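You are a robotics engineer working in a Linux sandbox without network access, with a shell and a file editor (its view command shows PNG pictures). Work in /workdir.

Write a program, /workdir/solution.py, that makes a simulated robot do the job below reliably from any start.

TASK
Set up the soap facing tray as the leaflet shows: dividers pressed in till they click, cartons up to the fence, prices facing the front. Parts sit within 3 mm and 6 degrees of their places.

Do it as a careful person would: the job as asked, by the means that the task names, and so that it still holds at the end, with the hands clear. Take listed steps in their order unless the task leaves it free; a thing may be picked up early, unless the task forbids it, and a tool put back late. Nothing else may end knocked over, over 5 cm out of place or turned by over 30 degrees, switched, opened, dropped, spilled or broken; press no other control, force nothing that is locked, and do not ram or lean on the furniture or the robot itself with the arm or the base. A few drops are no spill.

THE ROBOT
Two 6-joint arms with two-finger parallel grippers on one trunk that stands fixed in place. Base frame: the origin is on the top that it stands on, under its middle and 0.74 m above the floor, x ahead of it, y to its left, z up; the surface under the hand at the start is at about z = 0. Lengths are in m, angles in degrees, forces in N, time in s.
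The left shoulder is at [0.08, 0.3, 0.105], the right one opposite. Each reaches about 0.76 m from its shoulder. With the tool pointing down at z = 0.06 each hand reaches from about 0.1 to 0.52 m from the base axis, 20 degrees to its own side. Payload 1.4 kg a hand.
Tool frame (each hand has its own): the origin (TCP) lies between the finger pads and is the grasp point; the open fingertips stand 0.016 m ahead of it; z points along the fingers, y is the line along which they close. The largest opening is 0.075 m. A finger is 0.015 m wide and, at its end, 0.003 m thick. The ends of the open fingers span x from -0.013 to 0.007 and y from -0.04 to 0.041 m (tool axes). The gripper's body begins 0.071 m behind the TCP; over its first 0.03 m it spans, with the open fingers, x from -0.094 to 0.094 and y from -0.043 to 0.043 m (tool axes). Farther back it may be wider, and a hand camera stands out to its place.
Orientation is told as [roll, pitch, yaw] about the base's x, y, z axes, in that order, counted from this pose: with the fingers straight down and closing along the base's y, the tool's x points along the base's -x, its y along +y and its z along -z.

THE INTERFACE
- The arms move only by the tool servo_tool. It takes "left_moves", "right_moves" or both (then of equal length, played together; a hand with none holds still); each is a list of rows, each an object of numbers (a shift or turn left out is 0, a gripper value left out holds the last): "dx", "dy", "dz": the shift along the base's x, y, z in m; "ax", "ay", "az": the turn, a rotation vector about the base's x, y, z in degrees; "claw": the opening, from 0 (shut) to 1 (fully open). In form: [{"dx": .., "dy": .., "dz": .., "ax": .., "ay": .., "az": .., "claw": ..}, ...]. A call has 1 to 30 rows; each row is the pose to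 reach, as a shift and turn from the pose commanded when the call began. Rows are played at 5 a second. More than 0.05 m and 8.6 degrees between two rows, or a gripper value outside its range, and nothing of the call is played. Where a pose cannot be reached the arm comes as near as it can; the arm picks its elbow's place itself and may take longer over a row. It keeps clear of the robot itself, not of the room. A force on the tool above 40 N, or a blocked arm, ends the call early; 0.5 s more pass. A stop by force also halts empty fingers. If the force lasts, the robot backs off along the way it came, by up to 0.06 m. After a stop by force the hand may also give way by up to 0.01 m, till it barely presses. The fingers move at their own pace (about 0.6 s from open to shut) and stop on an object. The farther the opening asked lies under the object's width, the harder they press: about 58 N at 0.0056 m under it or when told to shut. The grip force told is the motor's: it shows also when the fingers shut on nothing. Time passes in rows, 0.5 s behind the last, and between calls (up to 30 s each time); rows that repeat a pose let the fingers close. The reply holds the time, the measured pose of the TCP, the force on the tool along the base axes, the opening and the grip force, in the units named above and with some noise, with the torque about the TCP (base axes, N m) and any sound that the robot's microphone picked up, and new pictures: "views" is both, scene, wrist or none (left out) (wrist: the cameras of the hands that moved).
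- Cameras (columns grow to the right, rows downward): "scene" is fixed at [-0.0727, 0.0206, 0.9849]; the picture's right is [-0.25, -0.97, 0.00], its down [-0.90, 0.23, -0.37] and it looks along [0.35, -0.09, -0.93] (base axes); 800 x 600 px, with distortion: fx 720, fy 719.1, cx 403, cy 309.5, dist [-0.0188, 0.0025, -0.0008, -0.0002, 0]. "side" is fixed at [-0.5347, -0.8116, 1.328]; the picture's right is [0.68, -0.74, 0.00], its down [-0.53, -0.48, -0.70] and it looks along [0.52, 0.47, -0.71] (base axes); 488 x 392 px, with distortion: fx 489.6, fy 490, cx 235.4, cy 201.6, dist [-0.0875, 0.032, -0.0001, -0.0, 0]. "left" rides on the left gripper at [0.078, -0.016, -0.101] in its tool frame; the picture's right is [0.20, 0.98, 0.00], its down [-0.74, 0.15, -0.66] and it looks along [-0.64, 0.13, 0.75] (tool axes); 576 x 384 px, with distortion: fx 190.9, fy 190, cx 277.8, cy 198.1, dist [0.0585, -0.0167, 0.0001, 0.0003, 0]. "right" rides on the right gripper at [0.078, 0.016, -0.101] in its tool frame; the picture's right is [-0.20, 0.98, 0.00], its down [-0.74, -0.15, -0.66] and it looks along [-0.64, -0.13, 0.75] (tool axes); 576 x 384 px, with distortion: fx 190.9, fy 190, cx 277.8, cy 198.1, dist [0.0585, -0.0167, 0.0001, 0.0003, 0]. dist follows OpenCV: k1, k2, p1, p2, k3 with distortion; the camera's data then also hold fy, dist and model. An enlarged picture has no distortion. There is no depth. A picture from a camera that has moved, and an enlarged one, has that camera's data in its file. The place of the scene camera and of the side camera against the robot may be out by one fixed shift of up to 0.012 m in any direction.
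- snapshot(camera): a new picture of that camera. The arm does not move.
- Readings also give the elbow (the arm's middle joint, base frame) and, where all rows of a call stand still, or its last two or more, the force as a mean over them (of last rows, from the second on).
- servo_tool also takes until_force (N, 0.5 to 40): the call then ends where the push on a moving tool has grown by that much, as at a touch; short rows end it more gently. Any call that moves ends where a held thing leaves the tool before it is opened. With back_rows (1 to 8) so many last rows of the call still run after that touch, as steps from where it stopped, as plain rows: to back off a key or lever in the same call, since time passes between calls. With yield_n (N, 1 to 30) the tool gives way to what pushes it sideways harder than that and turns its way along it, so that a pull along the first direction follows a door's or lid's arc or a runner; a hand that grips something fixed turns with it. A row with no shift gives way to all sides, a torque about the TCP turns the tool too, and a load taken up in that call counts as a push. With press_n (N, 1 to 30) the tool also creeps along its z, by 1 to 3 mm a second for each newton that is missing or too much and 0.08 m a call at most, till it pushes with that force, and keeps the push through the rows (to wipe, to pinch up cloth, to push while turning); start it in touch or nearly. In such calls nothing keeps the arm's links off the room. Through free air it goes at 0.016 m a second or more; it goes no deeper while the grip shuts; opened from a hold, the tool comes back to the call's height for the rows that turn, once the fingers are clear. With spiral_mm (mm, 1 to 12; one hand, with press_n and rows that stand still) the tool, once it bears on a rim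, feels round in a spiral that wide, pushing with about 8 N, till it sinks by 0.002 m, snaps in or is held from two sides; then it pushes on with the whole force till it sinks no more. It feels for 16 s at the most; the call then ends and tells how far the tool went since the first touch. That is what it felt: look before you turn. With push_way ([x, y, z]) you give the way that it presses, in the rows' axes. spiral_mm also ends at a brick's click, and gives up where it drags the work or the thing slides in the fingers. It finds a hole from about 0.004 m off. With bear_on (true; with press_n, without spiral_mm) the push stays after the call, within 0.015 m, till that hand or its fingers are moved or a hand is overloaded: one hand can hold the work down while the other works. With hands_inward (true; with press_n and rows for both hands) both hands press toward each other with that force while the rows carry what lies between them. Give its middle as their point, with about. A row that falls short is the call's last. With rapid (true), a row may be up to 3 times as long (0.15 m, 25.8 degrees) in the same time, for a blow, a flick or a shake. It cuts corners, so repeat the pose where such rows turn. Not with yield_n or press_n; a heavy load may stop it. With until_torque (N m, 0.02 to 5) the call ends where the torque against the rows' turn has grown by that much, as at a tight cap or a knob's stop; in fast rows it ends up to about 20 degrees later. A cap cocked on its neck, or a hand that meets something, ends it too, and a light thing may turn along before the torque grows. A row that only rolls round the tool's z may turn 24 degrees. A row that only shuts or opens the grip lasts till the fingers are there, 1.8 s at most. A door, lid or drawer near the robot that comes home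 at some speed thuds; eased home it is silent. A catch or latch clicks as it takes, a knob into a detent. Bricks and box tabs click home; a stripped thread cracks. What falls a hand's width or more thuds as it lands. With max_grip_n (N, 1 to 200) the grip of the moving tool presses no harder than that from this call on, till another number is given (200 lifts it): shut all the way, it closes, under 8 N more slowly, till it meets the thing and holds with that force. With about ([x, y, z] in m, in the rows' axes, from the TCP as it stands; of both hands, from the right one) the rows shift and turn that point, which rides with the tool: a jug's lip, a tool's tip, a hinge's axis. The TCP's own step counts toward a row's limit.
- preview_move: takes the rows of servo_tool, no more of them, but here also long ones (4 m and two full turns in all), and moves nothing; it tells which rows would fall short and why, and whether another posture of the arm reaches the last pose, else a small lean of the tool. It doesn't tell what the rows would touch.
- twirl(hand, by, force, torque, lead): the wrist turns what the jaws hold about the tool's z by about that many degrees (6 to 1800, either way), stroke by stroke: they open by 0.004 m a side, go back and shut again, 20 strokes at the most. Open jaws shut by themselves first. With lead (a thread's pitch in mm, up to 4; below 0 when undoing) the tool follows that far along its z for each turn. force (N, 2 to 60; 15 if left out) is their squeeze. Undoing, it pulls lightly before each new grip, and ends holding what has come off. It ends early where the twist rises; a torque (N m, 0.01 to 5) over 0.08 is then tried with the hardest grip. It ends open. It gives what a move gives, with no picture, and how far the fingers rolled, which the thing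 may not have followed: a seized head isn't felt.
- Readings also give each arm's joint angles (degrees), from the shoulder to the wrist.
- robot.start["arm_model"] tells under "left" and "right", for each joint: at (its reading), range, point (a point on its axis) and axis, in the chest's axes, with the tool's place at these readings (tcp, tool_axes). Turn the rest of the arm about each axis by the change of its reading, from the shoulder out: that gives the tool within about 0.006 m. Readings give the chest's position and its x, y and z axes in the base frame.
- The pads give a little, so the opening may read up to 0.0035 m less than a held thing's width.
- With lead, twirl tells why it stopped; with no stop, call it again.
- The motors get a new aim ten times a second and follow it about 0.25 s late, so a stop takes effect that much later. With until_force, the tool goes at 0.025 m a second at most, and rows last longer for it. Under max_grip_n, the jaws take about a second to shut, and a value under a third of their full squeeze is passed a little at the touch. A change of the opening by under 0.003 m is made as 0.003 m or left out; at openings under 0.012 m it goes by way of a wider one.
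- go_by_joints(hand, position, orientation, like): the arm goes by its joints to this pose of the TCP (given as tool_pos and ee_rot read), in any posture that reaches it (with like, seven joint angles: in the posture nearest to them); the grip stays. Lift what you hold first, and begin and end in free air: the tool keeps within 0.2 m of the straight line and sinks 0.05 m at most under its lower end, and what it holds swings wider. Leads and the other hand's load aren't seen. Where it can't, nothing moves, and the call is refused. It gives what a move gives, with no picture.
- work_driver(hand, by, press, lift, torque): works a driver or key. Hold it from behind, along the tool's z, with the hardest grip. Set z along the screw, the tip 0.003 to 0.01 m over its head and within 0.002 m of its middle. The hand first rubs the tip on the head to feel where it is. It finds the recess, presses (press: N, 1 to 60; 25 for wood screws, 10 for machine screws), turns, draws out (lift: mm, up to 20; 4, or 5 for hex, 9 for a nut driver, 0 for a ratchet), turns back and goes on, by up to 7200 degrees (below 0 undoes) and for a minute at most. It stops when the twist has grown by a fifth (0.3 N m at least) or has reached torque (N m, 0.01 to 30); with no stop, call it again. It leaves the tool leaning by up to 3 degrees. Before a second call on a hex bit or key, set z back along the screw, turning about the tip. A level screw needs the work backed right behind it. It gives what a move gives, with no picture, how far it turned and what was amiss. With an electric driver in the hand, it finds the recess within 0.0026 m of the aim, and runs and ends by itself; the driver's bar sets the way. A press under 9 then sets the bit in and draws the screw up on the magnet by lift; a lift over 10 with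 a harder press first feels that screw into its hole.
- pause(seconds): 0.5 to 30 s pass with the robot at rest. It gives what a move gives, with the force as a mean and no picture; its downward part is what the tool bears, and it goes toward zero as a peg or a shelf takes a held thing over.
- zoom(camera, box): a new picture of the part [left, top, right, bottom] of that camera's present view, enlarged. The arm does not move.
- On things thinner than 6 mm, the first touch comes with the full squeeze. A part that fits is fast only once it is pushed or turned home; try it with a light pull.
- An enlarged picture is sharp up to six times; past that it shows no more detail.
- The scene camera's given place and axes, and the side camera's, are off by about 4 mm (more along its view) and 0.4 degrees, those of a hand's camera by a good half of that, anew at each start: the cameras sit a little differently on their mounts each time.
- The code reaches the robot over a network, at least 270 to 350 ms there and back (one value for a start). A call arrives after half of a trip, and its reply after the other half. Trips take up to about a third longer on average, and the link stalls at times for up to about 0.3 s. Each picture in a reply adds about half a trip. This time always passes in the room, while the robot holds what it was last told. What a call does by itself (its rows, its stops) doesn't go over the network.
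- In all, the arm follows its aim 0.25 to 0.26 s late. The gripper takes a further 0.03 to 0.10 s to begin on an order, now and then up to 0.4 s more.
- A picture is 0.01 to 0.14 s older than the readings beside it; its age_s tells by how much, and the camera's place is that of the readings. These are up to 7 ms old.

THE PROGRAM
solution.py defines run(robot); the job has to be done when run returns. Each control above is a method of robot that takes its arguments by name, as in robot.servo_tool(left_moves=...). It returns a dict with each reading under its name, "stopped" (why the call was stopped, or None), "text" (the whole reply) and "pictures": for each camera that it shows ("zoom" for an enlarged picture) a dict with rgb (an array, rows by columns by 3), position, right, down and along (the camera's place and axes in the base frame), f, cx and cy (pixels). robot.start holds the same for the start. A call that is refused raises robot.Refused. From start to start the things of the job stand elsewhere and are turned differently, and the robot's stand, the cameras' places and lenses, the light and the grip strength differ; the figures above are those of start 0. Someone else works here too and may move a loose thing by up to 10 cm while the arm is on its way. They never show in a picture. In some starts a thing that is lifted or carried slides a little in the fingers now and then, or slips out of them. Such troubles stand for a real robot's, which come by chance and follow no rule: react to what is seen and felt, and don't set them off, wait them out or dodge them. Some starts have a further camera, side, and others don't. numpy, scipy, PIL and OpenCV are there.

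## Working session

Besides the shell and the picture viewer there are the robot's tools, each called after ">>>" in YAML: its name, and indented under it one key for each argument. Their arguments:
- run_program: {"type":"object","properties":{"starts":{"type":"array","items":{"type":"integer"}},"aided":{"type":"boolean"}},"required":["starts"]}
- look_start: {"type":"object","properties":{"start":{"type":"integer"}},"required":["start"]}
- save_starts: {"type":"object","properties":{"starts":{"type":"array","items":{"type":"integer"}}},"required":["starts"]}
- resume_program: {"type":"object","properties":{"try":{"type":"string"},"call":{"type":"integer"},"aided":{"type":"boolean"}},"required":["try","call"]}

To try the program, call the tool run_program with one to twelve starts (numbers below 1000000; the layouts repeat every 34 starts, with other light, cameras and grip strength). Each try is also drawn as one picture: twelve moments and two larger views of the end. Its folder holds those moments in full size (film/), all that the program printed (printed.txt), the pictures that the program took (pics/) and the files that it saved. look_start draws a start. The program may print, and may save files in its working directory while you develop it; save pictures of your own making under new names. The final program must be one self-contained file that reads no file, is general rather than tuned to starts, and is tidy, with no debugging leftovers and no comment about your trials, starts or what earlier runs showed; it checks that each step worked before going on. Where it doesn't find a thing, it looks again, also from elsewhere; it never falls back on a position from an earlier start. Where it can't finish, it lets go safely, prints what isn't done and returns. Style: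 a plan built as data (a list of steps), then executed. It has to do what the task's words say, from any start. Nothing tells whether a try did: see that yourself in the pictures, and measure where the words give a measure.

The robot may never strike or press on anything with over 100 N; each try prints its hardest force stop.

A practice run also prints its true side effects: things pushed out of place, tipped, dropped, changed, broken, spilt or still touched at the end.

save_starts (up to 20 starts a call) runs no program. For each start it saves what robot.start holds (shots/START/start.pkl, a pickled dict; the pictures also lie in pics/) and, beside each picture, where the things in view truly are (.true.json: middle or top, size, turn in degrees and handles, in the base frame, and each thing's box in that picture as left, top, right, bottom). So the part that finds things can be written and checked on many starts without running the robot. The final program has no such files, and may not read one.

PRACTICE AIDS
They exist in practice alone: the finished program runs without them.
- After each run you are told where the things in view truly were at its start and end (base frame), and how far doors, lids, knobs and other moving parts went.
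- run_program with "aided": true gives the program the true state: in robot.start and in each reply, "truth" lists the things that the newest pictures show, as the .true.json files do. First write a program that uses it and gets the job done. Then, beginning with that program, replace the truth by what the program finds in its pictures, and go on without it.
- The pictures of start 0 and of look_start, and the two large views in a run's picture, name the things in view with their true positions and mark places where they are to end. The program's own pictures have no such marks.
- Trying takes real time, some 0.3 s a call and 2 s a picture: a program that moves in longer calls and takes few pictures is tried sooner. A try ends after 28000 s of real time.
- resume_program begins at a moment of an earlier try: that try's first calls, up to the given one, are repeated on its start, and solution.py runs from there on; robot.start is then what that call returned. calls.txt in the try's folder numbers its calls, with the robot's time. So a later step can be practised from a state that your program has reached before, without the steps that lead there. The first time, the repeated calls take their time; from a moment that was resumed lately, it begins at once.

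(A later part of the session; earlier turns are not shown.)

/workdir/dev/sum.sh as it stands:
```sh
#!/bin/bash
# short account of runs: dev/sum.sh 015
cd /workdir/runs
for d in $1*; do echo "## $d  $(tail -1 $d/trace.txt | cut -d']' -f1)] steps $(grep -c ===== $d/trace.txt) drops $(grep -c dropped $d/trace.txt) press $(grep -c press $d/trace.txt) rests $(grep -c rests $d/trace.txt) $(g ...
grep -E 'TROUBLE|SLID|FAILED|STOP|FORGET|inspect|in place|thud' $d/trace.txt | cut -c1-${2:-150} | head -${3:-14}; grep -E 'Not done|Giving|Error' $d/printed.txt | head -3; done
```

>>> run_program:
  starts: [120,143,141,136,137,138,139,140,142,144,145,148]
  aided: true

```text
start 120: the program ran to its end; ended at 1589 s after 810 calls; force stops 0; side effects: none; picture: runs/033_start120/film.png
truly, at the start (base frame, m): facing tray base middle [0.37, -0.006, 0.016], turned -90.0 degrees; pull sled middle [0.476, 0.342, 0.027], turned -96.0 degrees; pull sled middle [0.457, 0.252, 0.027], turned -88.0 degrees; pull sled middle [0.455, 0.176, 0.027], turned -93.0 degrees; front fence middle [0.506, 0.015, 0.023], turned -85.0 degrees; pink price ticket middle [0.227, -0.326, 0.005], turned 69.0 degrees; pink soap carton middle [0.19, -0.139, 0.036], turned -70.0 degrees; pink soap carton middle [0.442, -0.222, 0.036], turned -81.0 degrees; green price ticket middle [0.191, 0.141, 0.005], turned -39.0 degrees; green soap carton middle [0.306, -0.214, 0.036], turned -110.0 degrees; green soap carton middle [0.383, -0.25, 0.036], turned -81.0 degrees; yellow price ticket middle [0.198, 0.275, 0.005], turned -167.0 degrees; yellow soap carton middle [0.168, -0.253, 0.036], turned -59.0 degrees; yellow soap carton middle [0.57, -0.265, 0.036], turned 43.0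 degrees; lane divider middle [0.298, 0.333, 0.033], turned -89.0 degrees; lane divider middle [0.299, 0.293, 0.033], turned -89.0 degrees
truly, at the end (base frame, m): facing tray base middle [0.37, -0.006, 0.016], turned -90.0 degrees; pull sled middle [0.348, 0.064, 0.037], turned -90.0 degrees; pull sled middle [0.348, -0.076, 0.037], turned -90.0 degrees; pull sled middle [0.348, -0.006, 0.037], turned -90.0 degrees; front fence middle [0.32, -0.006, 0.028], turned -90.0 degrees; pink price ticket middle [0.319, 0.065, 0.04], turned -90.0 degrees; pink soap carton middle [0.341, 0.064, 0.05], turned -90.0 degrees; pink soap carton middle [0.372, 0.064, 0.05], turned -90.0 degrees; green price ticket middle [0.32, -0.005, 0.04], turned -90.0 degrees; green soap carton middle [0.373, -0.006, 0.05], turned -90.0 degrees; green soap carton middle [0.34, -0.006, 0.05], turned -90.0 degrees; yellow price ticket middle [0.32, -0.077, 0.04], turned -89.0 degrees; yellow soap carton middle [0.373, -0.075, 0.05], turned 92.0 degrees; yellow soap carton middle [0.342, -0.077, 0.05], turned 90.0 degrees; lane divider middle [0.372, 0.099, 0.033], turned -90.0 degrees; lane divider middle [0.372, 0.029, 0.033], turned -90.0 degrees
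At the green ticket: the left camera does not show the green ticket as expected.

start 143: the program ran to its end; ended at 2839 s after 1512 calls; force stops 0; side effects: none; picture: runs/033_start143/film.png
truly, at the start (base frame, m): facing tray base middle [0.372, -0.204, 0.016], turned 83.0 degrees; pull sled middle [0.425, 0.155, 0.027], turned 102.0 degrees; pull sled middle [0.434, 0.056, 0.027], turned -83.0 degrees; pull sled middle [0.41, -0.028, 0.027], turned -97.0 degrees; front fence middle [0.494, -0.187, 0.023], turned -90.0 degrees; pink price ticket middle [0.292, -0.354, 0.005], turned 11.0 degrees; pink soap carton middle [0.161, -0.345, 0.036], turned -105.0 degrees; pink soap carton middle [0.429, -0.388, 0.036], turned -91.0 degrees; green price ticket middle [0.232, -0.065, 0.005], turned 160.0 degrees; green soap carton middle [0.334, -0.495, 0.036], turned -88.0 degrees; green soap carton middle [0.356, -0.407, 0.036], turned -97.0 degrees; yellow price ticket middle [0.165, -0.173, 0.005], turned 168.0 degrees; yellow soap carton middle [0.169, -0.472, 0.036], turned -70.0 degrees; yellow soap carton middle [0.513, -0.379, 0.036], turned -102.0 degrees; lane divider middle [0.213, 0.112, 0.033], turned -89.0 degrees; lane divider middle [0.213, 0.072, 0.033], turned -89.0 degrees
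truly, at the end (base frame, m): facing tray base middle [0.372, -0.204, 0.016], turned 83.0 degrees; pull sled middle [0.393, -0.207, 0.037], turned 83.0 degrees; pull sled middle [0.399, -0.137, 0.037], turned 84.0 degrees; pull sled middle [0.384, -0.276, 0.037], turned 83.0 degrees; front fence middle [0.421, -0.209, 0.028], turned -97.0 degrees; pink price ticket middle [0.414, -0.28, 0.04], turned 83.0 degrees; pink soap carton middle [0.359, -0.273, 0.05], turned 84.0 degrees; pink soap carton middle [0.389, -0.276, 0.05], turned -96.0 degrees; green price ticket middle [0.422, -0.21, 0.04], turned 83.0 degrees; green soap carton middle [0.367, -0.204, 0.05], turned -97.0 degrees; green soap carton middle [0.398, -0.207, 0.05], turned -96.0 degrees; yellow price ticket middle [0.43, -0.14, 0.04], turned 84.0 degrees; yellow soap carton middle [0.407, -0.138, 0.05], turned -96.0 degrees; yellow soap carton middle [0.375, -0.134, 0.05], turned -98.0 degrees; lane divider middle [0.382, -0.099, 0.033], turned -97.0 degrees; lane divider middle [0.373, -0.169, 0.033], turned -97.0 degrees
At the green ticket: the green ticket sticks in its guides.

start 141: the program ran to its end; ended at 1694 s after 922 calls; force stops 0; side effects: none; picture: runs/033_start141/film.png
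truly, at the start (base frame, m): facing tray base middle [0.378, 0.086, 0.016], turned -86.0 degrees; pull sled middle [0.644, 0.459, 0.027], turned 70.0 degrees; pull sled middle [0.465, 0.375, 0.027], turned -84.0 degrees; pull sled middle [0.413, 0.268, 0.027], turned -102.0 degrees; front fence middle [0.503, 0.078, 0.023], turned -90.0 degrees; pink price ticket middle [0.194, 0.006, 0.005], turned -67.0 degrees; pink soap carton middle [0.294, -0.112, 0.036], turned -89.0 degrees; pink soap carton middle [0.535, -0.103, 0.036], turned -49.0 degrees; green price ticket middle [0.169, -0.118, 0.005], turned 74.0 degrees; green soap carton middle [0.399, -0.252, 0.036], turned -111.0 degrees; green soap carton middle [0.379, -0.12, 0.036], turned -105.0 degrees; yellow price ticket middle [0.192, -0.059, 0.005], turned 140.0 degrees; yellow soap carton middle [0.293, -0.215, 0.036], turned -88.0 degrees; yellow soap carton middle [0.462, -0.092, 0.036], turned -35.0 degrees; lane divider middle [0.239, 0.389, 0.033], turned -79.0 degrees; lane divider middle [0.246, 0.35, 0.033], turned -79.0 degrees
truly, at the end (base frame, m): facing tray base middle [0.378, 0.086, 0.016], turned -86.0 degrees; pull sled middle [0.352, 0.155, 0.037], turned -86.0 degrees; pull sled middle [0.358, 0.085, 0.037], turned -86.0 degrees; pull sled middle [0.362, 0.015, 0.037], turned -86.0 degrees; front fence middle [0.329, 0.082, 0.028], turned -86.0 degrees; pink price ticket middle [0.324, 0.152, 0.04], turned -86.0 degrees; pink soap carton middle [0.345, 0.154, 0.05], turned -87.0 degrees; pink soap carton middle [0.376, 0.156, 0.05], turned 94.0 degrees; green price ticket middle [0.328, 0.083, 0.04], turned -86.0 degrees; green soap carton middle [0.381, 0.087, 0.05], turned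 -84.0 degrees; green soap carton middle [0.35, 0.083, 0.05], turned -87.0 degrees; yellow price ticket middle [0.333, 0.013, 0.04], turned -86.0 degrees; yellow soap carton middle [0.355, 0.014, 0.05], turned -85.0 degrees; yellow soap carton middle [0.385, 0.017, 0.05], turned -85.0 degrees; lane divider middle [0.388, -0.019, 0.033], turned -86.0 degrees; lane divider middle [0.374, 0.191, 0.033], turned -86.0 degrees
At the green ticket: the green ticket sticks in its guides.
At the yellow ticket: the yellow ticket sticks in its guides.

start 136: the program ran to its end; ended at 1589 s after 822 calls; force stops 0; side effects: none; picture: runs/033_start136/film.png
truly, at the start (base frame, m): facing tray base middle [0.383, -0.022, 0.016], turned -91.0 degrees; pull sled middle [0.429, 0.36, 0.027], turned -77.0 degrees; pull sled middle [0.397, 0.243, 0.027], turned -88.0 degrees; pull sled middle [0.356, 0.18, 0.027], turned 91.0 degrees; front fence middle [0.5, -0.031, 0.023], turned -99.0 degrees; pink price ticket middle [0.212, 0.026, 0.005], turned -92.0 degrees; pink soap carton middle [0.244, -0.172, 0.036], turned -153.0 degrees; pink soap carton middle [0.528, -0.235, 0.036], turned -23.0 degrees; green price ticket middle [0.184, -0.068, 0.005], turned 47.0 degrees; green soap carton middle [0.398, -0.339, 0.036], turned -81.0 degrees; green soap carton middle [0.347, -0.214, 0.036], turned 16.0 degrees; yellow price ticket middle [0.173, 0.12, 0.005], turned 104.0 degrees; yellow soap carton middle [0.245, -0.304, 0.036], turned 74.0 degrees; yellow soap carton middle [0.443, -0.232, 0.036], turned -61.0 degrees; lane divider middle [0.223, 0.325, 0.033], turned -96.0 degrees; lane divider middle [0.219, 0.286, 0.033], turned -96.0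 degrees
truly, at the end (base frame, m): facing tray base middle [0.383, -0.022, 0.016], turned -91.0 degrees; pull sled middle [0.362, -0.022, 0.037], turned -92.0 degrees; pull sled middle [0.361, -0.092, 0.037], turned -92.0 degrees; pull sled middle [0.365, 0.048, 0.037], turned -92.0 degrees; front fence middle [0.334, -0.021, 0.028], turned -91.0 degrees; pink price ticket middle [0.335, 0.048, 0.04], turned -91.0 degrees; pink soap carton middle [0.356, 0.049, 0.05], turned -91.0 degrees; pink soap carton middle [0.387, 0.047, 0.05], turned -91.0 degrees; green price ticket middle [0.333, -0.02, 0.04], turned -92.0 degrees; green soap carton middle [0.355, -0.021, 0.05], turned -91.0 degrees; green soap carton middle [0.386, -0.022, 0.05], turned -91.0 degrees; yellow price ticket middle [0.332, -0.092, 0.04], turned -91.0 degrees; yellow soap carton middle [0.385, -0.092, 0.05], turned 89.0 degrees; yellow soap carton middle [0.353, -0.092, 0.05], turned -92.0 degrees; lane divider middle [0.387, 0.013, 0.033], turned -91.0 degrees; lane divider middle [0.388, 0.083, 0.033], turned -91.0 degrees

start 137: the program ran to its end; ended at 1569 s after 783 calls; force stops 0; side effects: none; picture: runs/033_start137/film.png
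truly, at the start (base frame, m): facing tray base middle [0.389, -0.033, 0.016], turned -86.0 degrees; pull sled middle [0.462, 0.317, 0.027], turned -79.0 degrees; pull sled middle [0.471, 0.244, 0.027], turned 85.0 degrees; pull sled middle [0.454, 0.175, 0.027], turned -84.0 degrees; front fence middle [0.505, -0.01, 0.023], turned -90.0 degrees; pink price ticket middle [0.18, 0.151, 0.005], turned -171.0 degrees; pink soap carton middle [0.178, -0.087, 0.036], turned -82.0 degrees; pink soap carton middle [0.525, -0.24, 0.036], turned -116.0 degrees; green price ticket middle [0.186, -0.242, 0.005], turned -159.0 degrees; green soap carton middle [0.404, -0.328, 0.036], turned -65.0 degrees; green soap carton middle [0.27, -0.173, 0.036], turned -82.0 degrees; yellow price ticket middle [0.188, 0.094, 0.005], turned 87.0 degrees; yellow soap carton middle [0.398, -0.246, 0.036], turned -106.0 degrees; yellow soap carton middle [0.526, -0.329, 0.036], turned -65.0 degrees; lane divider middle [0.238, 0.33, 0.033], turned -90.0 degrees; lane divider middle [0.239, 0.29, 0.033], turned -90.0 degrees
truly, at the end (base frame, m): facing tray base middle [0.389, -0.033, 0.016], turned -86.0 degrees; pull sled middle [0.369, -0.034, 0.037], turned -86.0 degrees; pull sled middle [0.363, 0.036, 0.037], turned -85.0 degrees; pull sled middle [0.373, -0.104, 0.037], turned -85.0 degrees; front fence middle [0.34, -0.036, 0.028], turned -86.0 degrees; pink price ticket middle [0.334, 0.034, 0.04], turned -86.0 degrees; pink soap carton middle [0.356, 0.034, 0.05], turned -86.0 degrees; pink soap carton middle [0.386, 0.037, 0.05], turned -86.0 degrees; green price ticket middle [0.34, -0.035, 0.04], turned -86.0 degrees; green soap carton middle [0.392, -0.032, 0.05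], turned -86.0 degrees; green soap carton middle [0.36, -0.034, 0.05], turned -86.0 degrees; yellow price ticket middle [0.345, -0.107, 0.04], turned -86.0 degrees; yellow soap carton middle [0.367, -0.104, 0.05], turned -86.0 degrees; yellow soap carton middle [0.398, -0.102, 0.05], turned -85.0 degrees; lane divider middle [0.384, 0.072, 0.033], turned -85.0 degrees; lane divider middle [0.389, 0.002, 0.033], turned -86.0 degrees
At the divider: the right camera does not show the divider and the tray as expected.
At the divider: the right camera does not show the divider and the tray as expected.

start 138: the program ran to its end; ended at 1405 s after 741 calls; force stops 0; side effects: none; picture: runs/033_start138/film.png
truly, at the start (base frame, m): facing tray base middle [0.366, 0.085, 0.016], turned -91.0 degrees; pull sled middle [0.551, 0.488, 0.027], turned 94.0 degrees; pull sled middle [0.463, 0.372, 0.027], turned -98.0 degrees; pull sled middle [0.449, 0.283, 0.027], turned -67.0 degrees; front fence middle [0.489, 0.082, 0.023], turned -81.0 degrees; pink price ticket middle [0.341, -0.088, 0.005], turned -94.0 degrees; pink soap carton middle [0.251, -0.079, 0.036], turned -68.0 degrees; pink soap carton middle [0.577, -0.094, 0.036], turned 83.0 degrees; green price ticket middle [0.365, -0.291, 0.005], turned -88.0 degrees; green soap carton middle [0.507, -0.122, 0.036], turned -59.0 degrees; green soap carton middle [0.42, -0.119, 0.036], turned -112.0 degrees; yellow price ticket middle [0.168, 0.185, 0.005], turned 128.0 degrees; yellow soap carton middle [0.215, -0.222, 0.036], turned -65.0 degrees; yellow soap carton middle [0.36, -0.172, 0.036], turned -103.0 degrees; lane divider middle [0.298, 0.399, 0.033], turned -108.0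 degrees; lane divider middle [0.286, 0.361, 0.033], turned -108.0 degrees
truly, at the end (base frame, m): facing tray base middle [0.366, 0.085, 0.016], turned -91.0 degrees; pull sled middle [0.345, 0.156, 0.037], turned -91.0 degrees; pull sled middle [0.345, 0.086, 0.037], turned -91.0 degrees; pull sled middle [0.344, 0.016, 0.037], turned -91.0 degrees; front fence middle [0.317, 0.086, 0.028], turned -91.0 degrees; pink price ticket middle [0.317, 0.156, 0.04], turned -91.0 degrees; pink soap carton middle [0.339, 0.155, 0.05], turned -92.0 degrees; pink soap carton middle [0.37, 0.155, 0.05], turned -91.0 degrees; green price ticket middle [0.316, 0.086, 0.04], turned -92.0 degrees; green soap carton middle [0.368, 0.085, 0.05], turned -91.0 degrees; green soap carton middle [0.337, 0.085, 0.05], turned -91.0 degrees; yellow price ticket middle [0.314, 0.016, 0.04], turned -91.0 degrees; yellow soap carton middle [0.368, 0.015, 0.05], turned -90.0 degrees; yellow soap carton middle [0.337, 0.017, 0.05], turned -91.0 degrees; lane divider middle [0.368, 0.05, 0.033], turned -91.0 degrees; lane divider middle [0.366, -0.02, 0.033], turned -91.0 degrees

start 139: the program ran to its end; ended at 1694 s after 885 calls; force stops 0; side effects: none; picture: runs/033_start139/film.png
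truly, at the start (base frame, m): facing tray base middle [0.393, -0.018, 0.016], turned -94.0 degrees; pull sled middle [0.543, 0.37, 0.027], turned 88.0 degrees; pull sled middle [0.395, 0.267, 0.027], turned -67.0 degrees; pull sled middle [0.455, 0.177, 0.027], turned -79.0 degrees; front fence middle [0.505, -0.01, 0.023], turned -90.0 degrees; pink price ticket middle [0.289, 0.045, 0.008], turned 90.0 degrees; pink soap carton middle [0.224, -0.198, 0.036], turned -80.0 degrees; pink soap carton middle [0.533, -0.218, 0.036], turned -58.0 degrees; green price ticket middle [0.199, 0.084, 0.005], turned -67.0 degrees; green soap carton middle [0.374, -0.318, 0.036], turned -67.0 degrees; green soap carton middle [0.398, -0.202, 0.036], turned -166.0 degrees; yellow price ticket middle [0.202, -0.063, 0.005], turned -107.0 degrees; yellow soap carton middle [0.277, -0.272, 0.036], turned -26.0 degrees; yellow soap carton middle [0.436, -0.277, 0.036], turned -97.0 degrees; lane divider middle [0.209, 0.277, 0.033], turned -70.0 degrees; lane divider middle [0.223, 0.239, 0.033], turned -70.0 degrees
truly, at the end (base frame, m): facing tray base middle [0.393, -0.018, 0.016], turned -94.0 degrees; pull sled middle [0.378, 0.053, 0.037], turned -94.0 degrees; pull sled middle [0.373, -0.017, 0.037], turned -94.0 degrees; pull sled middle [0.368, -0.086, 0.037], turned -94.0 degrees; front fence middle [0.344, -0.015, 0.028], turned -94.0 degrees; pink price ticket middle [0.349, 0.055, 0.04], turned -94.0 degrees; pink soap carton middle [0.37, 0.053, 0.05], turned -93.0 degrees; pink soap carton middle [0.402, 0.051, 0.05], turned -94.0 degrees; green price ticket middle [0.343, -0.015, 0.04], turned -94.0 degrees; green soap carton middle [0.366, -0.015, 0.05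], turned -94.0 degrees; green soap carton middle [0.397, -0.018, 0.05], turned 86.0 degrees; yellow price ticket middle [0.338, -0.084, 0.04], turned -94.0 degrees; yellow soap carton middle [0.392, -0.088, 0.05], turned -95.0 degrees; yellow soap carton middle [0.359, -0.086, 0.05], turned -94.0 degrees; lane divider middle [0.403, 0.086, 0.033], turned -94.0 degrees; lane divider middle [0.398, 0.017, 0.033], turned -94.0 degrees
At the fence: the fence sticks in its guides.
At the pink ticket: the pink ticket lies another way than it seemed to.

start 140: the program ran to its end; ended at 1575 s after 821 calls; force stops 0; side effects: none; picture: runs/033_start140/film.png
truly, at the start (base frame, m): facing tray base middle [0.392, -0.012, 0.016], turned -91.0 degrees; pull sled middle [0.465, 0.344, 0.027], turned -118.0 degrees; pull sled middle [0.449, 0.254, 0.027], turned -94.0 degrees; pull sled middle [0.411, 0.169, 0.027], turned -98.0 degrees; front fence middle [0.504, -0.002, 0.023], turned -92.0 degrees; pink price ticket middle [0.197, 0.091, 0.005], turned -122.0 degrees; pink soap carton middle [0.199, -0.177, 0.036], turned -94.0 degrees; pink soap carton middle [0.456, -0.232, 0.036], turned -155.0 degrees; green price ticket middle [0.309, -0.161, 0.005], turned -5.0 degrees; green soap carton middle [0.253, -0.207, 0.036], turned -80.0 degrees; green soap carton middle [0.35, -0.224, 0.036], turned -90.0 degrees; yellow price ticket middle [0.245, 0.133, 0.005], turned 15.0 degrees; yellow soap carton middle [0.331, -0.316, 0.036], turned 33.0 degrees; yellow soap carton middle [0.581, -0.24, 0.036], turned -49.0 degrees; lane divider middle [0.211, 0.326, 0.033], turned -71.0 degrees; lane divider middle [0.224, 0.288, 0.033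], turned -71.0 degrees
truly, at the end (base frame, m): facing tray base middle [0.392, -0.012, 0.016], turned -91.0 degrees; pull sled middle [0.373, 0.058, 0.037], turned -91.0 degrees; pull sled middle [0.371, -0.012, 0.037], turned -91.0 degrees; pull sled middle [0.37, -0.082, 0.037], turned -91.0 degrees; front fence middle [0.343, -0.011, 0.028], turned -91.0 degrees; pink price ticket middle [0.344, 0.06, 0.04], turned -91.0 degrees; pink soap carton middle [0.365, 0.058, 0.05], turned -90.0 degrees; pink soap carton middle [0.397, 0.058, 0.05], turned 89.0 degrees; green price ticket middle [0.342, -0.012, 0.04], turned -91.0 degrees; green soap carton middle [0.395, -0.011, 0.05], turned -91.0 degrees; green soap carton middle [0.363, -0.012, 0.05], turned -91.0 degrees; yellow price ticket middle [0.341, -0.082, 0.04], turned -91.0 degrees; yellow soap carton middle [0.363, -0.082, 0.05], turned 88.0 degrees; yellow soap carton middle [0.395, -0.083, 0.05], turned -92.0 degrees; lane divider middle [0.396, 0.093, 0.033], turned -91.0 degrees; lane divider middle [0.395, 0.023, 0.033], turned -91.0 degrees

start 142: the program ran to its end; ended at 1858 s after 967 calls; force stops 0; side effects: none; picture: runs/033_start142/film.png
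truly, at the start (base frame, m): facing tray base middle [0.383, 0.107, 0.016], turned -88.0 degrees; pull sled middle [0.468, 0.466, 0.027], turned -86.0 degrees; pull sled middle [0.449, 0.394, 0.027], turned -98.0 degrees; pull sled middle [0.382, 0.304, 0.027], turned -107.0 degrees; front fence middle [0.494, 0.098, 0.023], turned -90.0 degrees; pink price ticket middle [0.222, 0.097, 0.011], turned 57.0 degrees; pink soap carton middle [0.188, -0.015, 0.036], turned -103.0 degrees; pink soap carton middle [0.471, -0.108, 0.036], turned -73.0 degrees; green price ticket middle [0.545, -0.11, 0.005], turned 11.0 degrees; green soap carton middle [0.362, -0.177, 0.036], turned -90.0 degrees; green soap carton middle [0.345, -0.106, 0.036], turned 57.0 degrees; yellow price ticket middle [0.194, 0.2, 0.005], turned -35.0 degrees; yellow soap carton middle [0.404, -0.257, 0.036], turned -120.0 degrees; yellow soap carton middle [0.455, -0.187, 0.036], turned -8.0 degrees; lane divider middle [0.25, 0.426, 0.033], turned -122.0 degrees; lane divider middle [0.229, 0.392, 0.033], turned -122.0 degrees
truly, at the end (base frame, m): facing tray base middle [0.384, 0.107, 0.016], turned -88.0 degrees; pull sled middle [0.361, 0.176, 0.037], turned -89.0 degrees; pull sled middle [0.362, 0.106, 0.037], turned -89.0 degrees; pull sled middle [0.365, 0.036, 0.037], turned -89.0 degrees; front fence middle [0.334, 0.106, 0.028], turned -88.0 degrees; pink price ticket middle [0.332, 0.174, 0.04], turned -88.0 degrees; pink soap carton middle [0.353, 0.175, 0.05], turned -89.0 degrees; pink soap carton middle [0.385, 0.176, 0.05], turned 91.0 degrees; green price ticket middle [0.333, 0.106, 0.04], turned -88.0 degrees; green soap carton middle [0.386, 0.106, 0.05], turned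 91.0 degrees; green soap carton middle [0.355, 0.105, 0.05], turned 91.0 degrees; yellow price ticket middle [0.335, 0.036, 0.04], turned -89.0 degrees; yellow soap carton middle [0.355, 0.036, 0.05], turned -89.0 degrees; yellow soap carton middle [0.39, 0.037, 0.05], turned -87.0 degrees; lane divider middle [0.389, 0.002, 0.033], turned -88.0 degrees; lane divider middle [0.387, 0.072, 0.033], turned -88.0 degrees
At the pink ticket: the pink ticket lies another way than it seemed to.

start 144: the program ran to its end; ended at 1440 s after 746 calls; force stops 0; side effects: none; picture: runs/033_start144/film.png
truly, at the start (base frame, m): facing tray base middle [0.398, 0.082, 0.016], turned -89.0 degrees; pull sled middle [0.533, 0.465, 0.027], turned 98.0 degrees; pull sled middle [0.418, 0.375, 0.027], turned -117.0 degrees; pull sled middle [0.453, 0.285, 0.027], turned -93.0 degrees; front fence middle [0.505, 0.073, 0.023], turned -90.0 degrees; pink price ticket middle [0.263, -0.046, 0.005], turned 8.0 degrees; pink soap carton middle [0.292, -0.112, 0.036], turned -43.0 degrees; pink soap carton middle [0.472, -0.118, 0.036], turned -118.0 degrees; green price ticket middle [0.155, 0.136, 0.005], turned 140.0 degrees; green soap carton middle [0.365, -0.226, 0.036], turned -118.0 degrees; green soap carton middle [0.372, -0.098, 0.036], turned 73.0 degrees; yellow price ticket middle [0.237, -0.159, 0.005], turned -88.0 degrees; yellow soap carton middle [0.294, -0.222, 0.036], turned -122.0 degrees; yellow soap carton middle [0.508, -0.235, 0.036], turned -83.0 degrees; lane divider middle [0.263, 0.422, 0.033], turned -121.0 degrees; lane divider middle [0.242, 0.388, 0.033], turned -121.0 degrees
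truly, at the end (base frame, m): facing tray base middle [0.398, 0.082, 0.016], turned -89.0 degrees; pull sled middle [0.375, 0.152, 0.037], turned -88.0 degrees; pull sled middle [0.377, 0.082, 0.037], turned -89.0 degrees; pull sled middle [0.378, 0.012, 0.037], turned -89.0 degrees; front fence middle [0.348, 0.08, 0.028], turned -89.0 degrees; pink price ticket middle [0.346, 0.151, 0.04], turned -89.0 degrees; pink soap carton middle [0.367, 0.151, 0.05], turned -88.0 degrees; pink soap carton middle [0.399, 0.152, 0.05], turned -89.0 degrees; green price ticket middle [0.348, 0.081, 0.04], turned -88.0 degrees; green soap carton middle [0.401, 0.083, 0.05], turned -87.0 degrees; green soap carton middle [0.369, 0.081, 0.05], turned 91.0 degrees; yellow price ticket middle [0.35, 0.01, 0.04], turned -89.0 degrees; yellow soap carton middle [0.403, 0.013, 0.05], turned -88.0 degrees; yellow soap carton middle [0.371, 0.012, 0.05], turned -89.0 degrees; lane divider middle [0.403, -0.023, 0.033], turned -88.0 degrees; lane divider middle [0.401, 0.047, 0.033], turned -88.0 degrees

start 145: the program ran to its end; ended at 1628 s after 884 calls; force stops 0; side effects: none; picture: runs/033_start145/film.png
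truly, at the start (base frame, m): facing tray base middle [0.389, -0.015, 0.016], turned -95.0 degrees; pull sled middle [0.476, 0.358, 0.027], turned -96.0 degrees; pull sled middle [0.403, 0.269, 0.027], turned -103.0 degrees; pull sled middle [0.432, 0.181, 0.027], turned -91.0 degrees; front fence middle [0.505, -0.01, 0.023], turned -90.0 degrees; pink price ticket middle [0.145, -0.04, 0.005], turned 56.0 degrees; pink soap carton middle [0.224, -0.211, 0.036], turned -96.0 degrees; pink soap carton middle [0.565, -0.139, 0.036], turned -87.0 degrees; green price ticket middle [0.183, 0.005, 0.005], turned -178.0 degrees; green soap carton middle [0.38, -0.304, 0.036], turned -83.0 degrees; green soap carton middle [0.391, -0.198, 0.036], turned -78.0 degrees; yellow price ticket middle [0.258, 0.104, 0.005], turned 170.0 degrees; yellow soap carton middle [0.289, -0.219, 0.036], turned -102.0 degrees; yellow soap carton middle [0.589, -0.274, 0.036], turned 71.0 degrees; lane divider middle [0.242, 0.323, 0.033], turned -83.0 degrees; lane divider middle [0.247, 0.284, 0.033], turned -83.0 degrees
truly, at the end (base frame, m): facing tray base middle [0.389, -0.015, 0.016], turned -95.0 degrees; pull sled middle [0.373, 0.056, 0.037], turned -95.0 degrees; pull sled middle [0.367, -0.013, 0.037], turned -95.0 degrees; pull sled middle [0.361, -0.083, 0.037], turned -95.0 degrees; front fence middle [0.339, -0.01, 0.028], turned -95.0 degrees; pink price ticket middle [0.344, 0.06, 0.04], turned -95.0 degrees; pink soap carton middle [0.366, 0.057, 0.05], turned -96.0 degrees; pink soap carton middle [0.397, 0.054, 0.05], turned -95.0 degrees; green price ticket middle [0.339, -0.01, 0.04], turned -95.0 degrees; green soap carton middle [0.361, -0.012, 0.05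], turned -95.0 degrees; green soap carton middle [0.391, -0.016, 0.05], turned -95.0 degrees; yellow price ticket middle [0.333, -0.08, 0.04], turned -94.0 degrees; yellow soap carton middle [0.354, -0.083, 0.05], turned -94.0 degrees; yellow soap carton middle [0.385, -0.084, 0.05], turned 84.0 degrees; lane divider middle [0.4, 0.089, 0.033], turned -95.0 degrees; lane divider middle [0.394, 0.02, 0.033], turned -95.0 degrees
At the yellow ticket: the right camera does not show the yellow ticket as expected.

start 148: the program ran to its end; ended at 1783 s after 956 calls; force stops 0; side effects: none; picture: runs/033_start148/film.png
truly, at the start (base frame, m): facing tray base middle [0.386, 0.009, 0.016], turned -94.0 degrees; pull sled middle [0.544, 0.38, 0.027], turned 81.0 degrees; pull sled middle [0.445, 0.285, 0.027], turned -112.0 degrees; pull sled middle [0.425, 0.195, 0.027], turned -89.0 degrees; front fence middle [0.509, 0.01, 0.023], turned -95.0 degrees; pink price ticket middle [0.205, -0.247, 0.005], turned -7.0 degrees; pink soap carton middle [0.289, -0.218, 0.036], turned -116.0 degrees; pink soap carton middle [0.495, -0.224, 0.036], turned -92.0 degrees; green price ticket middle [0.281, -0.153, 0.005], turned -115.0 degrees; green soap carton middle [0.411, -0.345, 0.036], turned -96.0 degrees; green soap carton middle [0.404, -0.21, 0.036], turned -93.0 degrees; yellow price ticket middle [0.174, -0.081, 0.005], turned -169.0 degrees; yellow soap carton middle [0.29, -0.344, 0.036], turned -74.0 degrees; yellow soap carton middle [0.579, -0.272, 0.036], turned -87.0 degrees; lane divider middle [0.215, 0.271, 0.033], turned -90.0 degrees; lane divider middle [0.215, 0.231, 0.033], turned -90.0 degrees
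truly, at the end (base frame, m): facing tray base middle [0.386, 0.009, 0.016], turned -94.0 degrees; pull sled middle [0.369, 0.08, 0.037], turned -94.0 degrees; pull sled middle [0.361, -0.06, 0.037], turned -94.0 degrees; pull sled middle [0.365, 0.01, 0.037], turned -94.0 degrees; front fence middle [0.337, 0.011, 0.028], turned -94.0 degrees; pink price ticket middle [0.341, 0.081, 0.04], turned -94.0 degrees; pink soap carton middle [0.364, 0.079, 0.05], turned -93.0 degrees; pink soap carton middle [0.394, 0.078, 0.05], turned 87.0 degrees; green price ticket middle [0.337, 0.011, 0.04], turned -94.0 degrees; green soap carton middle [0.358, 0.011, 0.05], turned -93.0 degrees; green soap carton middle [0.39, 0.009, 0.05], turned -93.0 degrees; yellow price ticket middle [0.333, -0.059, 0.04], turned -93.0 degrees; yellow soap carton middle [0.353, -0.059, 0.05], turned -93.0 degrees; yellow soap carton middle [0.384, -0.06, 0.05], turned -94.0 degrees; lane divider middle [0.396, 0.113, 0.033], turned -93.0 degrees; lane divider middle [0.391, 0.043, 0.033], turned -93.0 degrees
At the sled: the left camera does not show the sled as expected.
```

```bash
cd /workdir && export OMP_NUM_THREADS=1; python dev/t_first.py 033; dev/sum.sh 033 130 6 | grep -v inspect | cut -c1-140 | head -70
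```

```text
('carton', np.float64(-27.8), False) 36 mean [-0.12 -0.1 ] sd [0.76 1.03] share>1.4 0.33
('carton', np.float64(-27.8), True) 22 mean [0.22 0.97] sd [0.57 0.83] share>1.4 0.41
('carton', np.float64(3.2), False) 36 mean [-0.01  0.36] sd [0.68 0.81] share>1.4 0.22
('carton', np.float64(3.2), True) 16 mean [-0.13  1.56] sd [0.51 0.86] share>1.4 0.69
('fence', np.float64(-49.4), False) 12 mean [-0.09  0.18] sd [0.4  0.19] share>1.4 0.0
('sled', np.int64(-21), False) 36 mean [-0.21  0.09] sd [0.29 0.63] share>1.4 0.08
('sled', np.int64(-21), True) 2 mean [ 0.  -0.3] sd [0.3 0.3] share>1.4 0.0
('ticket', np.float64(-49.4), False) 36 mean [-0.22 -0.18] sd [1.09 0.29] share>1.4 0.33
('ticket', np.float64(-49.4), True) 11 mean [ 0.11 -0.27] sd [0.66 0.43] share>1.4 0.09
final ('carton', np.float64(-27.8)) 36 est mean [ 0.01 -0.32] sd [0.7  0.79] max 2.2 | true mean [ 0.14 -0.5 ] sd [0.67 1.08] | est-true sd [0.41 0.57]
final ('carton', np.float64(3.2)) 36 est mean [-0.14  0.37] sd [0.55 0.67] max 2.1 | true mean [-0.1  -0.01] sd [0.61 0.91] | est-true sd [0.41 0.6 ]
final ('fence', np.float64(-49.4)) 12 est mean [-0.02  0.26] sd [0.51 0.41] max 1.1 | true mean [ 0.12 -0.  ] sd [0.58 0.47] | est-true sd [0.38 0.46]
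final ('sled', np.int64(-21)) 36 est mean [-0.18  0.08] sd [0.33 0.52] max 1.3 | true mean [-0.06  0.03] sd [0.39 0.83] | est-true sd [0.44 0.59]
final ('ticket', np.float64(-49.4)) 36 est mean [-0.01 -0.48] sd [0.75 0.42] max 1.5 | true mean [-0.01 -0.57] sd [0.8  0.64] | est-true sd [0.35 0.71]
## 033_start120  [810] steps 22 drops 20 press 5 rests 0 1443s
[390] look l FAILED rai:0.73/218 tic:0.00/283 hand [ 0.2 -0.2  0.2  0.  -0.1 -0.1] part [-0.1 -0.   0.   0.   0.   0.1] 
[391] look l FAILED tra:0.76/266 tic:0.88/69 rai:0.72/156 tic:0.00/189 hand [-0.1 -1.2 -0.3 -0.2  0.  -0.1] part [-0.4 -0.9  0.1 -
[391] TROUBLE the left camera does not show the green ticket as expected
[397] FORGET green ticket
## 033_start136  [822] steps 20 drops 24 press 4 rests 0 1440s
[436] route 0.5 pink ticket [0.335 0.046 0.04 ] [('left', [[0.0, 1.0, 0.0], [0.17, 0.0, -0.98], [-0.0, 0.0, 0.02]])] last in place
## 033_start137  [783] steps 23 drops 20 press 2 rests 0 1350s
[73] look r FAILED car:0.99/229 car:1.00/104 fen:0.96/182 sta:0.99/200 tra:0.93/1200 div:0.39/40 hand [ 1.1  1.5  2.   0.2 -0.2 -0
[74] look r FAILED car:0.97/222 car:0.99/98 fen:0.98/176 sta:0.99/188 tra:0.93/1193 div:0.38/41 hand [ 1.   1.5  1.9  0.2 -0.3 -0.
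[74] TROUBLE the right camera does not show the divider and the tray as expected
[79] look r FAILED car:0.98/228 car:1.00/105 fen:1.00/183 sta:0.98/199 tra:0.93/1207 div:0.32/39 hand [ 1.7 -0.3  2.   0.2 -0.2 -0
[80] look r FAILED car:0.97/222 car:1.00/99 fen:0.99/177 sta:0.99/189 tra:0.92/1193 div:0.33/40 hand [ 1.7 -0.2  2.   0.2 -0.3 -0.
## 033_start138  [741] steps 20 drops 20 press 4 rests 0 1233s
## 033_start139  [885] steps 22 drops 26 press 4 rests 0 1528s
[376] SLID
[395] TROUBLE the fence sticks in its guides
[436] TROUBLE the pink ticket lies another way than it seemed to
[591] route 0.4 yellow ticket [ 0.331 -0.092  0.04 ] [('right', [[-0.0, -1.0, -0.0], [-0.17, 0.0, -0.98], [0.0, 0.0, 0.02]])] last
[691] route 0.7 green carton [ 0.356 -0.023  0.05 ] [('right', [[0.0, 1.0, 0.0], [0.34, 0.0, -0.94], [-0.0, 0.0, 0.03]])] last in 
[723] route 0.7 green carton [ 0.359 -0.026  0.05 ] [('right', [[0.0, 1.0, 0.0], [0.34, 0.0, -0.94], [-0.0, 0.0, 0.03]])] last in 
## 033_start140  [821] steps 20 drops 25 press 4 rests 0 1386s
[269] SLID
[284] SLID
[465] route 0.5 green ticket [ 0.335 -0.012  0.04 ] [('left', [[0.0, 1.0, 0.0], [0.17, 0.0, -0.98], [-0.0, 0.0, 0.02]])] last in p
[751] look r FAILED car:0.31/250 hand [-2.   1.2  1.3  0.   0.1  0.1] part [ 2.1 -0.3 -0.1 -0.   0.1  1.2]  true [225.1 192.4  36.
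[763] SLID
[771] SLID
## 033_start141  [922] steps 25 drops 29 press 4 rests 0 1555s
[248] SLID
[250] SLID
[286] route 0.7 sled [0.367 0.165 0.037] [('left', [[0.0, 1.0, 0.0], [0.17, 0.0, -0.98], [-0.0, 0.05, 0.02]])] last in place 
[460] TROUBLE the green ticket sticks in its guides
[541] TROUBLE the yellow ticket sticks in its guides
[697] route 0.7 yellow carton [0.366 0.026 0.05 ] [('left', [[-0.0, -1.0, -0.0], [-0.17, 0.0, -0.98], [0.0, 0.0, 0.03]])] last in 
## 033_start142  [967] steps 23 drops 32 press 4 rests 0 1685s
[278] SLID
[402] TROUBLE the pink ticket lies another way than it seemed to
[628] route 0.4 yellow ticket [0.343 0.031 0.04 ] [('left', [[0.0, 1.0, 0.0], [0.17, 0.0, -0.98], [-0.0, 0.0, 0.02]])] last in pla
[706] route 0.6 green carton [0.361 0.098 0.05 ] [('left', [[1.0, 0.0, 0.0], [0.0, -0.17, -0.98], [0.0, 0.0, 0.03]])] last in plac
[937] route 1.0 yellow carton [0.394 0.031 0.05 ] [('left', [[1.0, 0.0, 0.0], [0.0, -0.34, -0.94], [0.0, 0.0, 0.03]])] last in pla
## 033_start143  [1512] steps 45 drops 62 press 4 rests 0 2957s
[482] route 0.5 pink ticket [ 0.416 -0.283  0.04 ] [('right', [[0.0, 1.0, 0.0], [0.17, 0.0, -0.98], [-0.0, 0.0, 0.02]])] last in p
[542] TROUBLE the green ticket sticks in its guides
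[647] route 0.5 yellow ticket [ 0.433 -0.14   0.04 ] [('right', [[0.0, 1.0, 0.0], [0.17, 0.0, -0.98], [-0.0, 0.0, 0.02]])] last in
[692] route 0.4 pink carton [ 0.392 -0.278  0.05 ] [('right', [[1.0, 0.0, 0.0], [0.0, -0.17, -0.98], [0.0, 0.0, 0.03]])] last in p
[713] route 0.4 pink carton [ 0.393 -0.278  0.05 ] [('right', [[1.0, 0.0, 0.0], [0.0, -0.17, -0.98], [0.0, 0.0, 0.03]])] last in p
[746] route 0.4 pink carton [ 0.392 -0.278  0.05 ] [('right', [[1.0, 0.0, 0.0], [0.0, -0.17, -0.98], [0.0, 0.0, 0.03]])] last in p
## 033_start144  [746] steps 19 drops 23 press 4 rests 0 1270s
[513] route 0.4 pink carton [0.366 0.157 0.05 ] [('left', [[1.0, 0.0, 0.0], [0.0, -0.17, -0.98], [0.0, 0.0, 0.03]])] last in place
[666] SLID
[683] route 0.8 green carton [0.399 0.09  0.05 ] [('left', [[1.0, 0.0, 0.0], [0.0, -0.34, -0.94], [0.0, 0.0, 0.03]])] last in plac
## 033_start145  [884] steps 20 drops 32 press 4 rests 0 1475s
[543] look r FAILED tra:0.68/155 tic:0.88/60 fen:0.89/53 rai:0.44/132 tic:0.00/283 hand [ 1.1 -1.1 -1.3 -0.3  0.1 -0.1] part [ 0.2
[544] look r FAILED tra:0.76/252 tic:0.97/246 sle:0.83/82 fen:0.82/74 tic:0.00/195 hand [ 1.5 -0.8 -1.7 -0.2  0.3 -0. ] part [-0. 
[544] TROUBLE the right camera does not show the yellow ticket as expected
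[550] FORGET yellow ticket
## 033_start148  [956] steps 24 drops 31 press 3 rests 0 1647s
[178] look l FAILED sle:0.59/241 fen:0.96/35 sle:0.96/190 sle:0.08/174 hand [ 0.5 -0.1  0.3 -0.1  0.   0.1] part [-1.8  0.3 -0.2  
[179] look l FAILED sle:0.64/243 fen:0.97/59 sta:0.95/43 sle:0.97/173 sle:0.06/143 hand [-0.1  0.2  0.3 -0.   0.1  0.1] part [-3. 
[179] TROUBLE the left camera does not show the sled as expected
[183] FORGET sled
```

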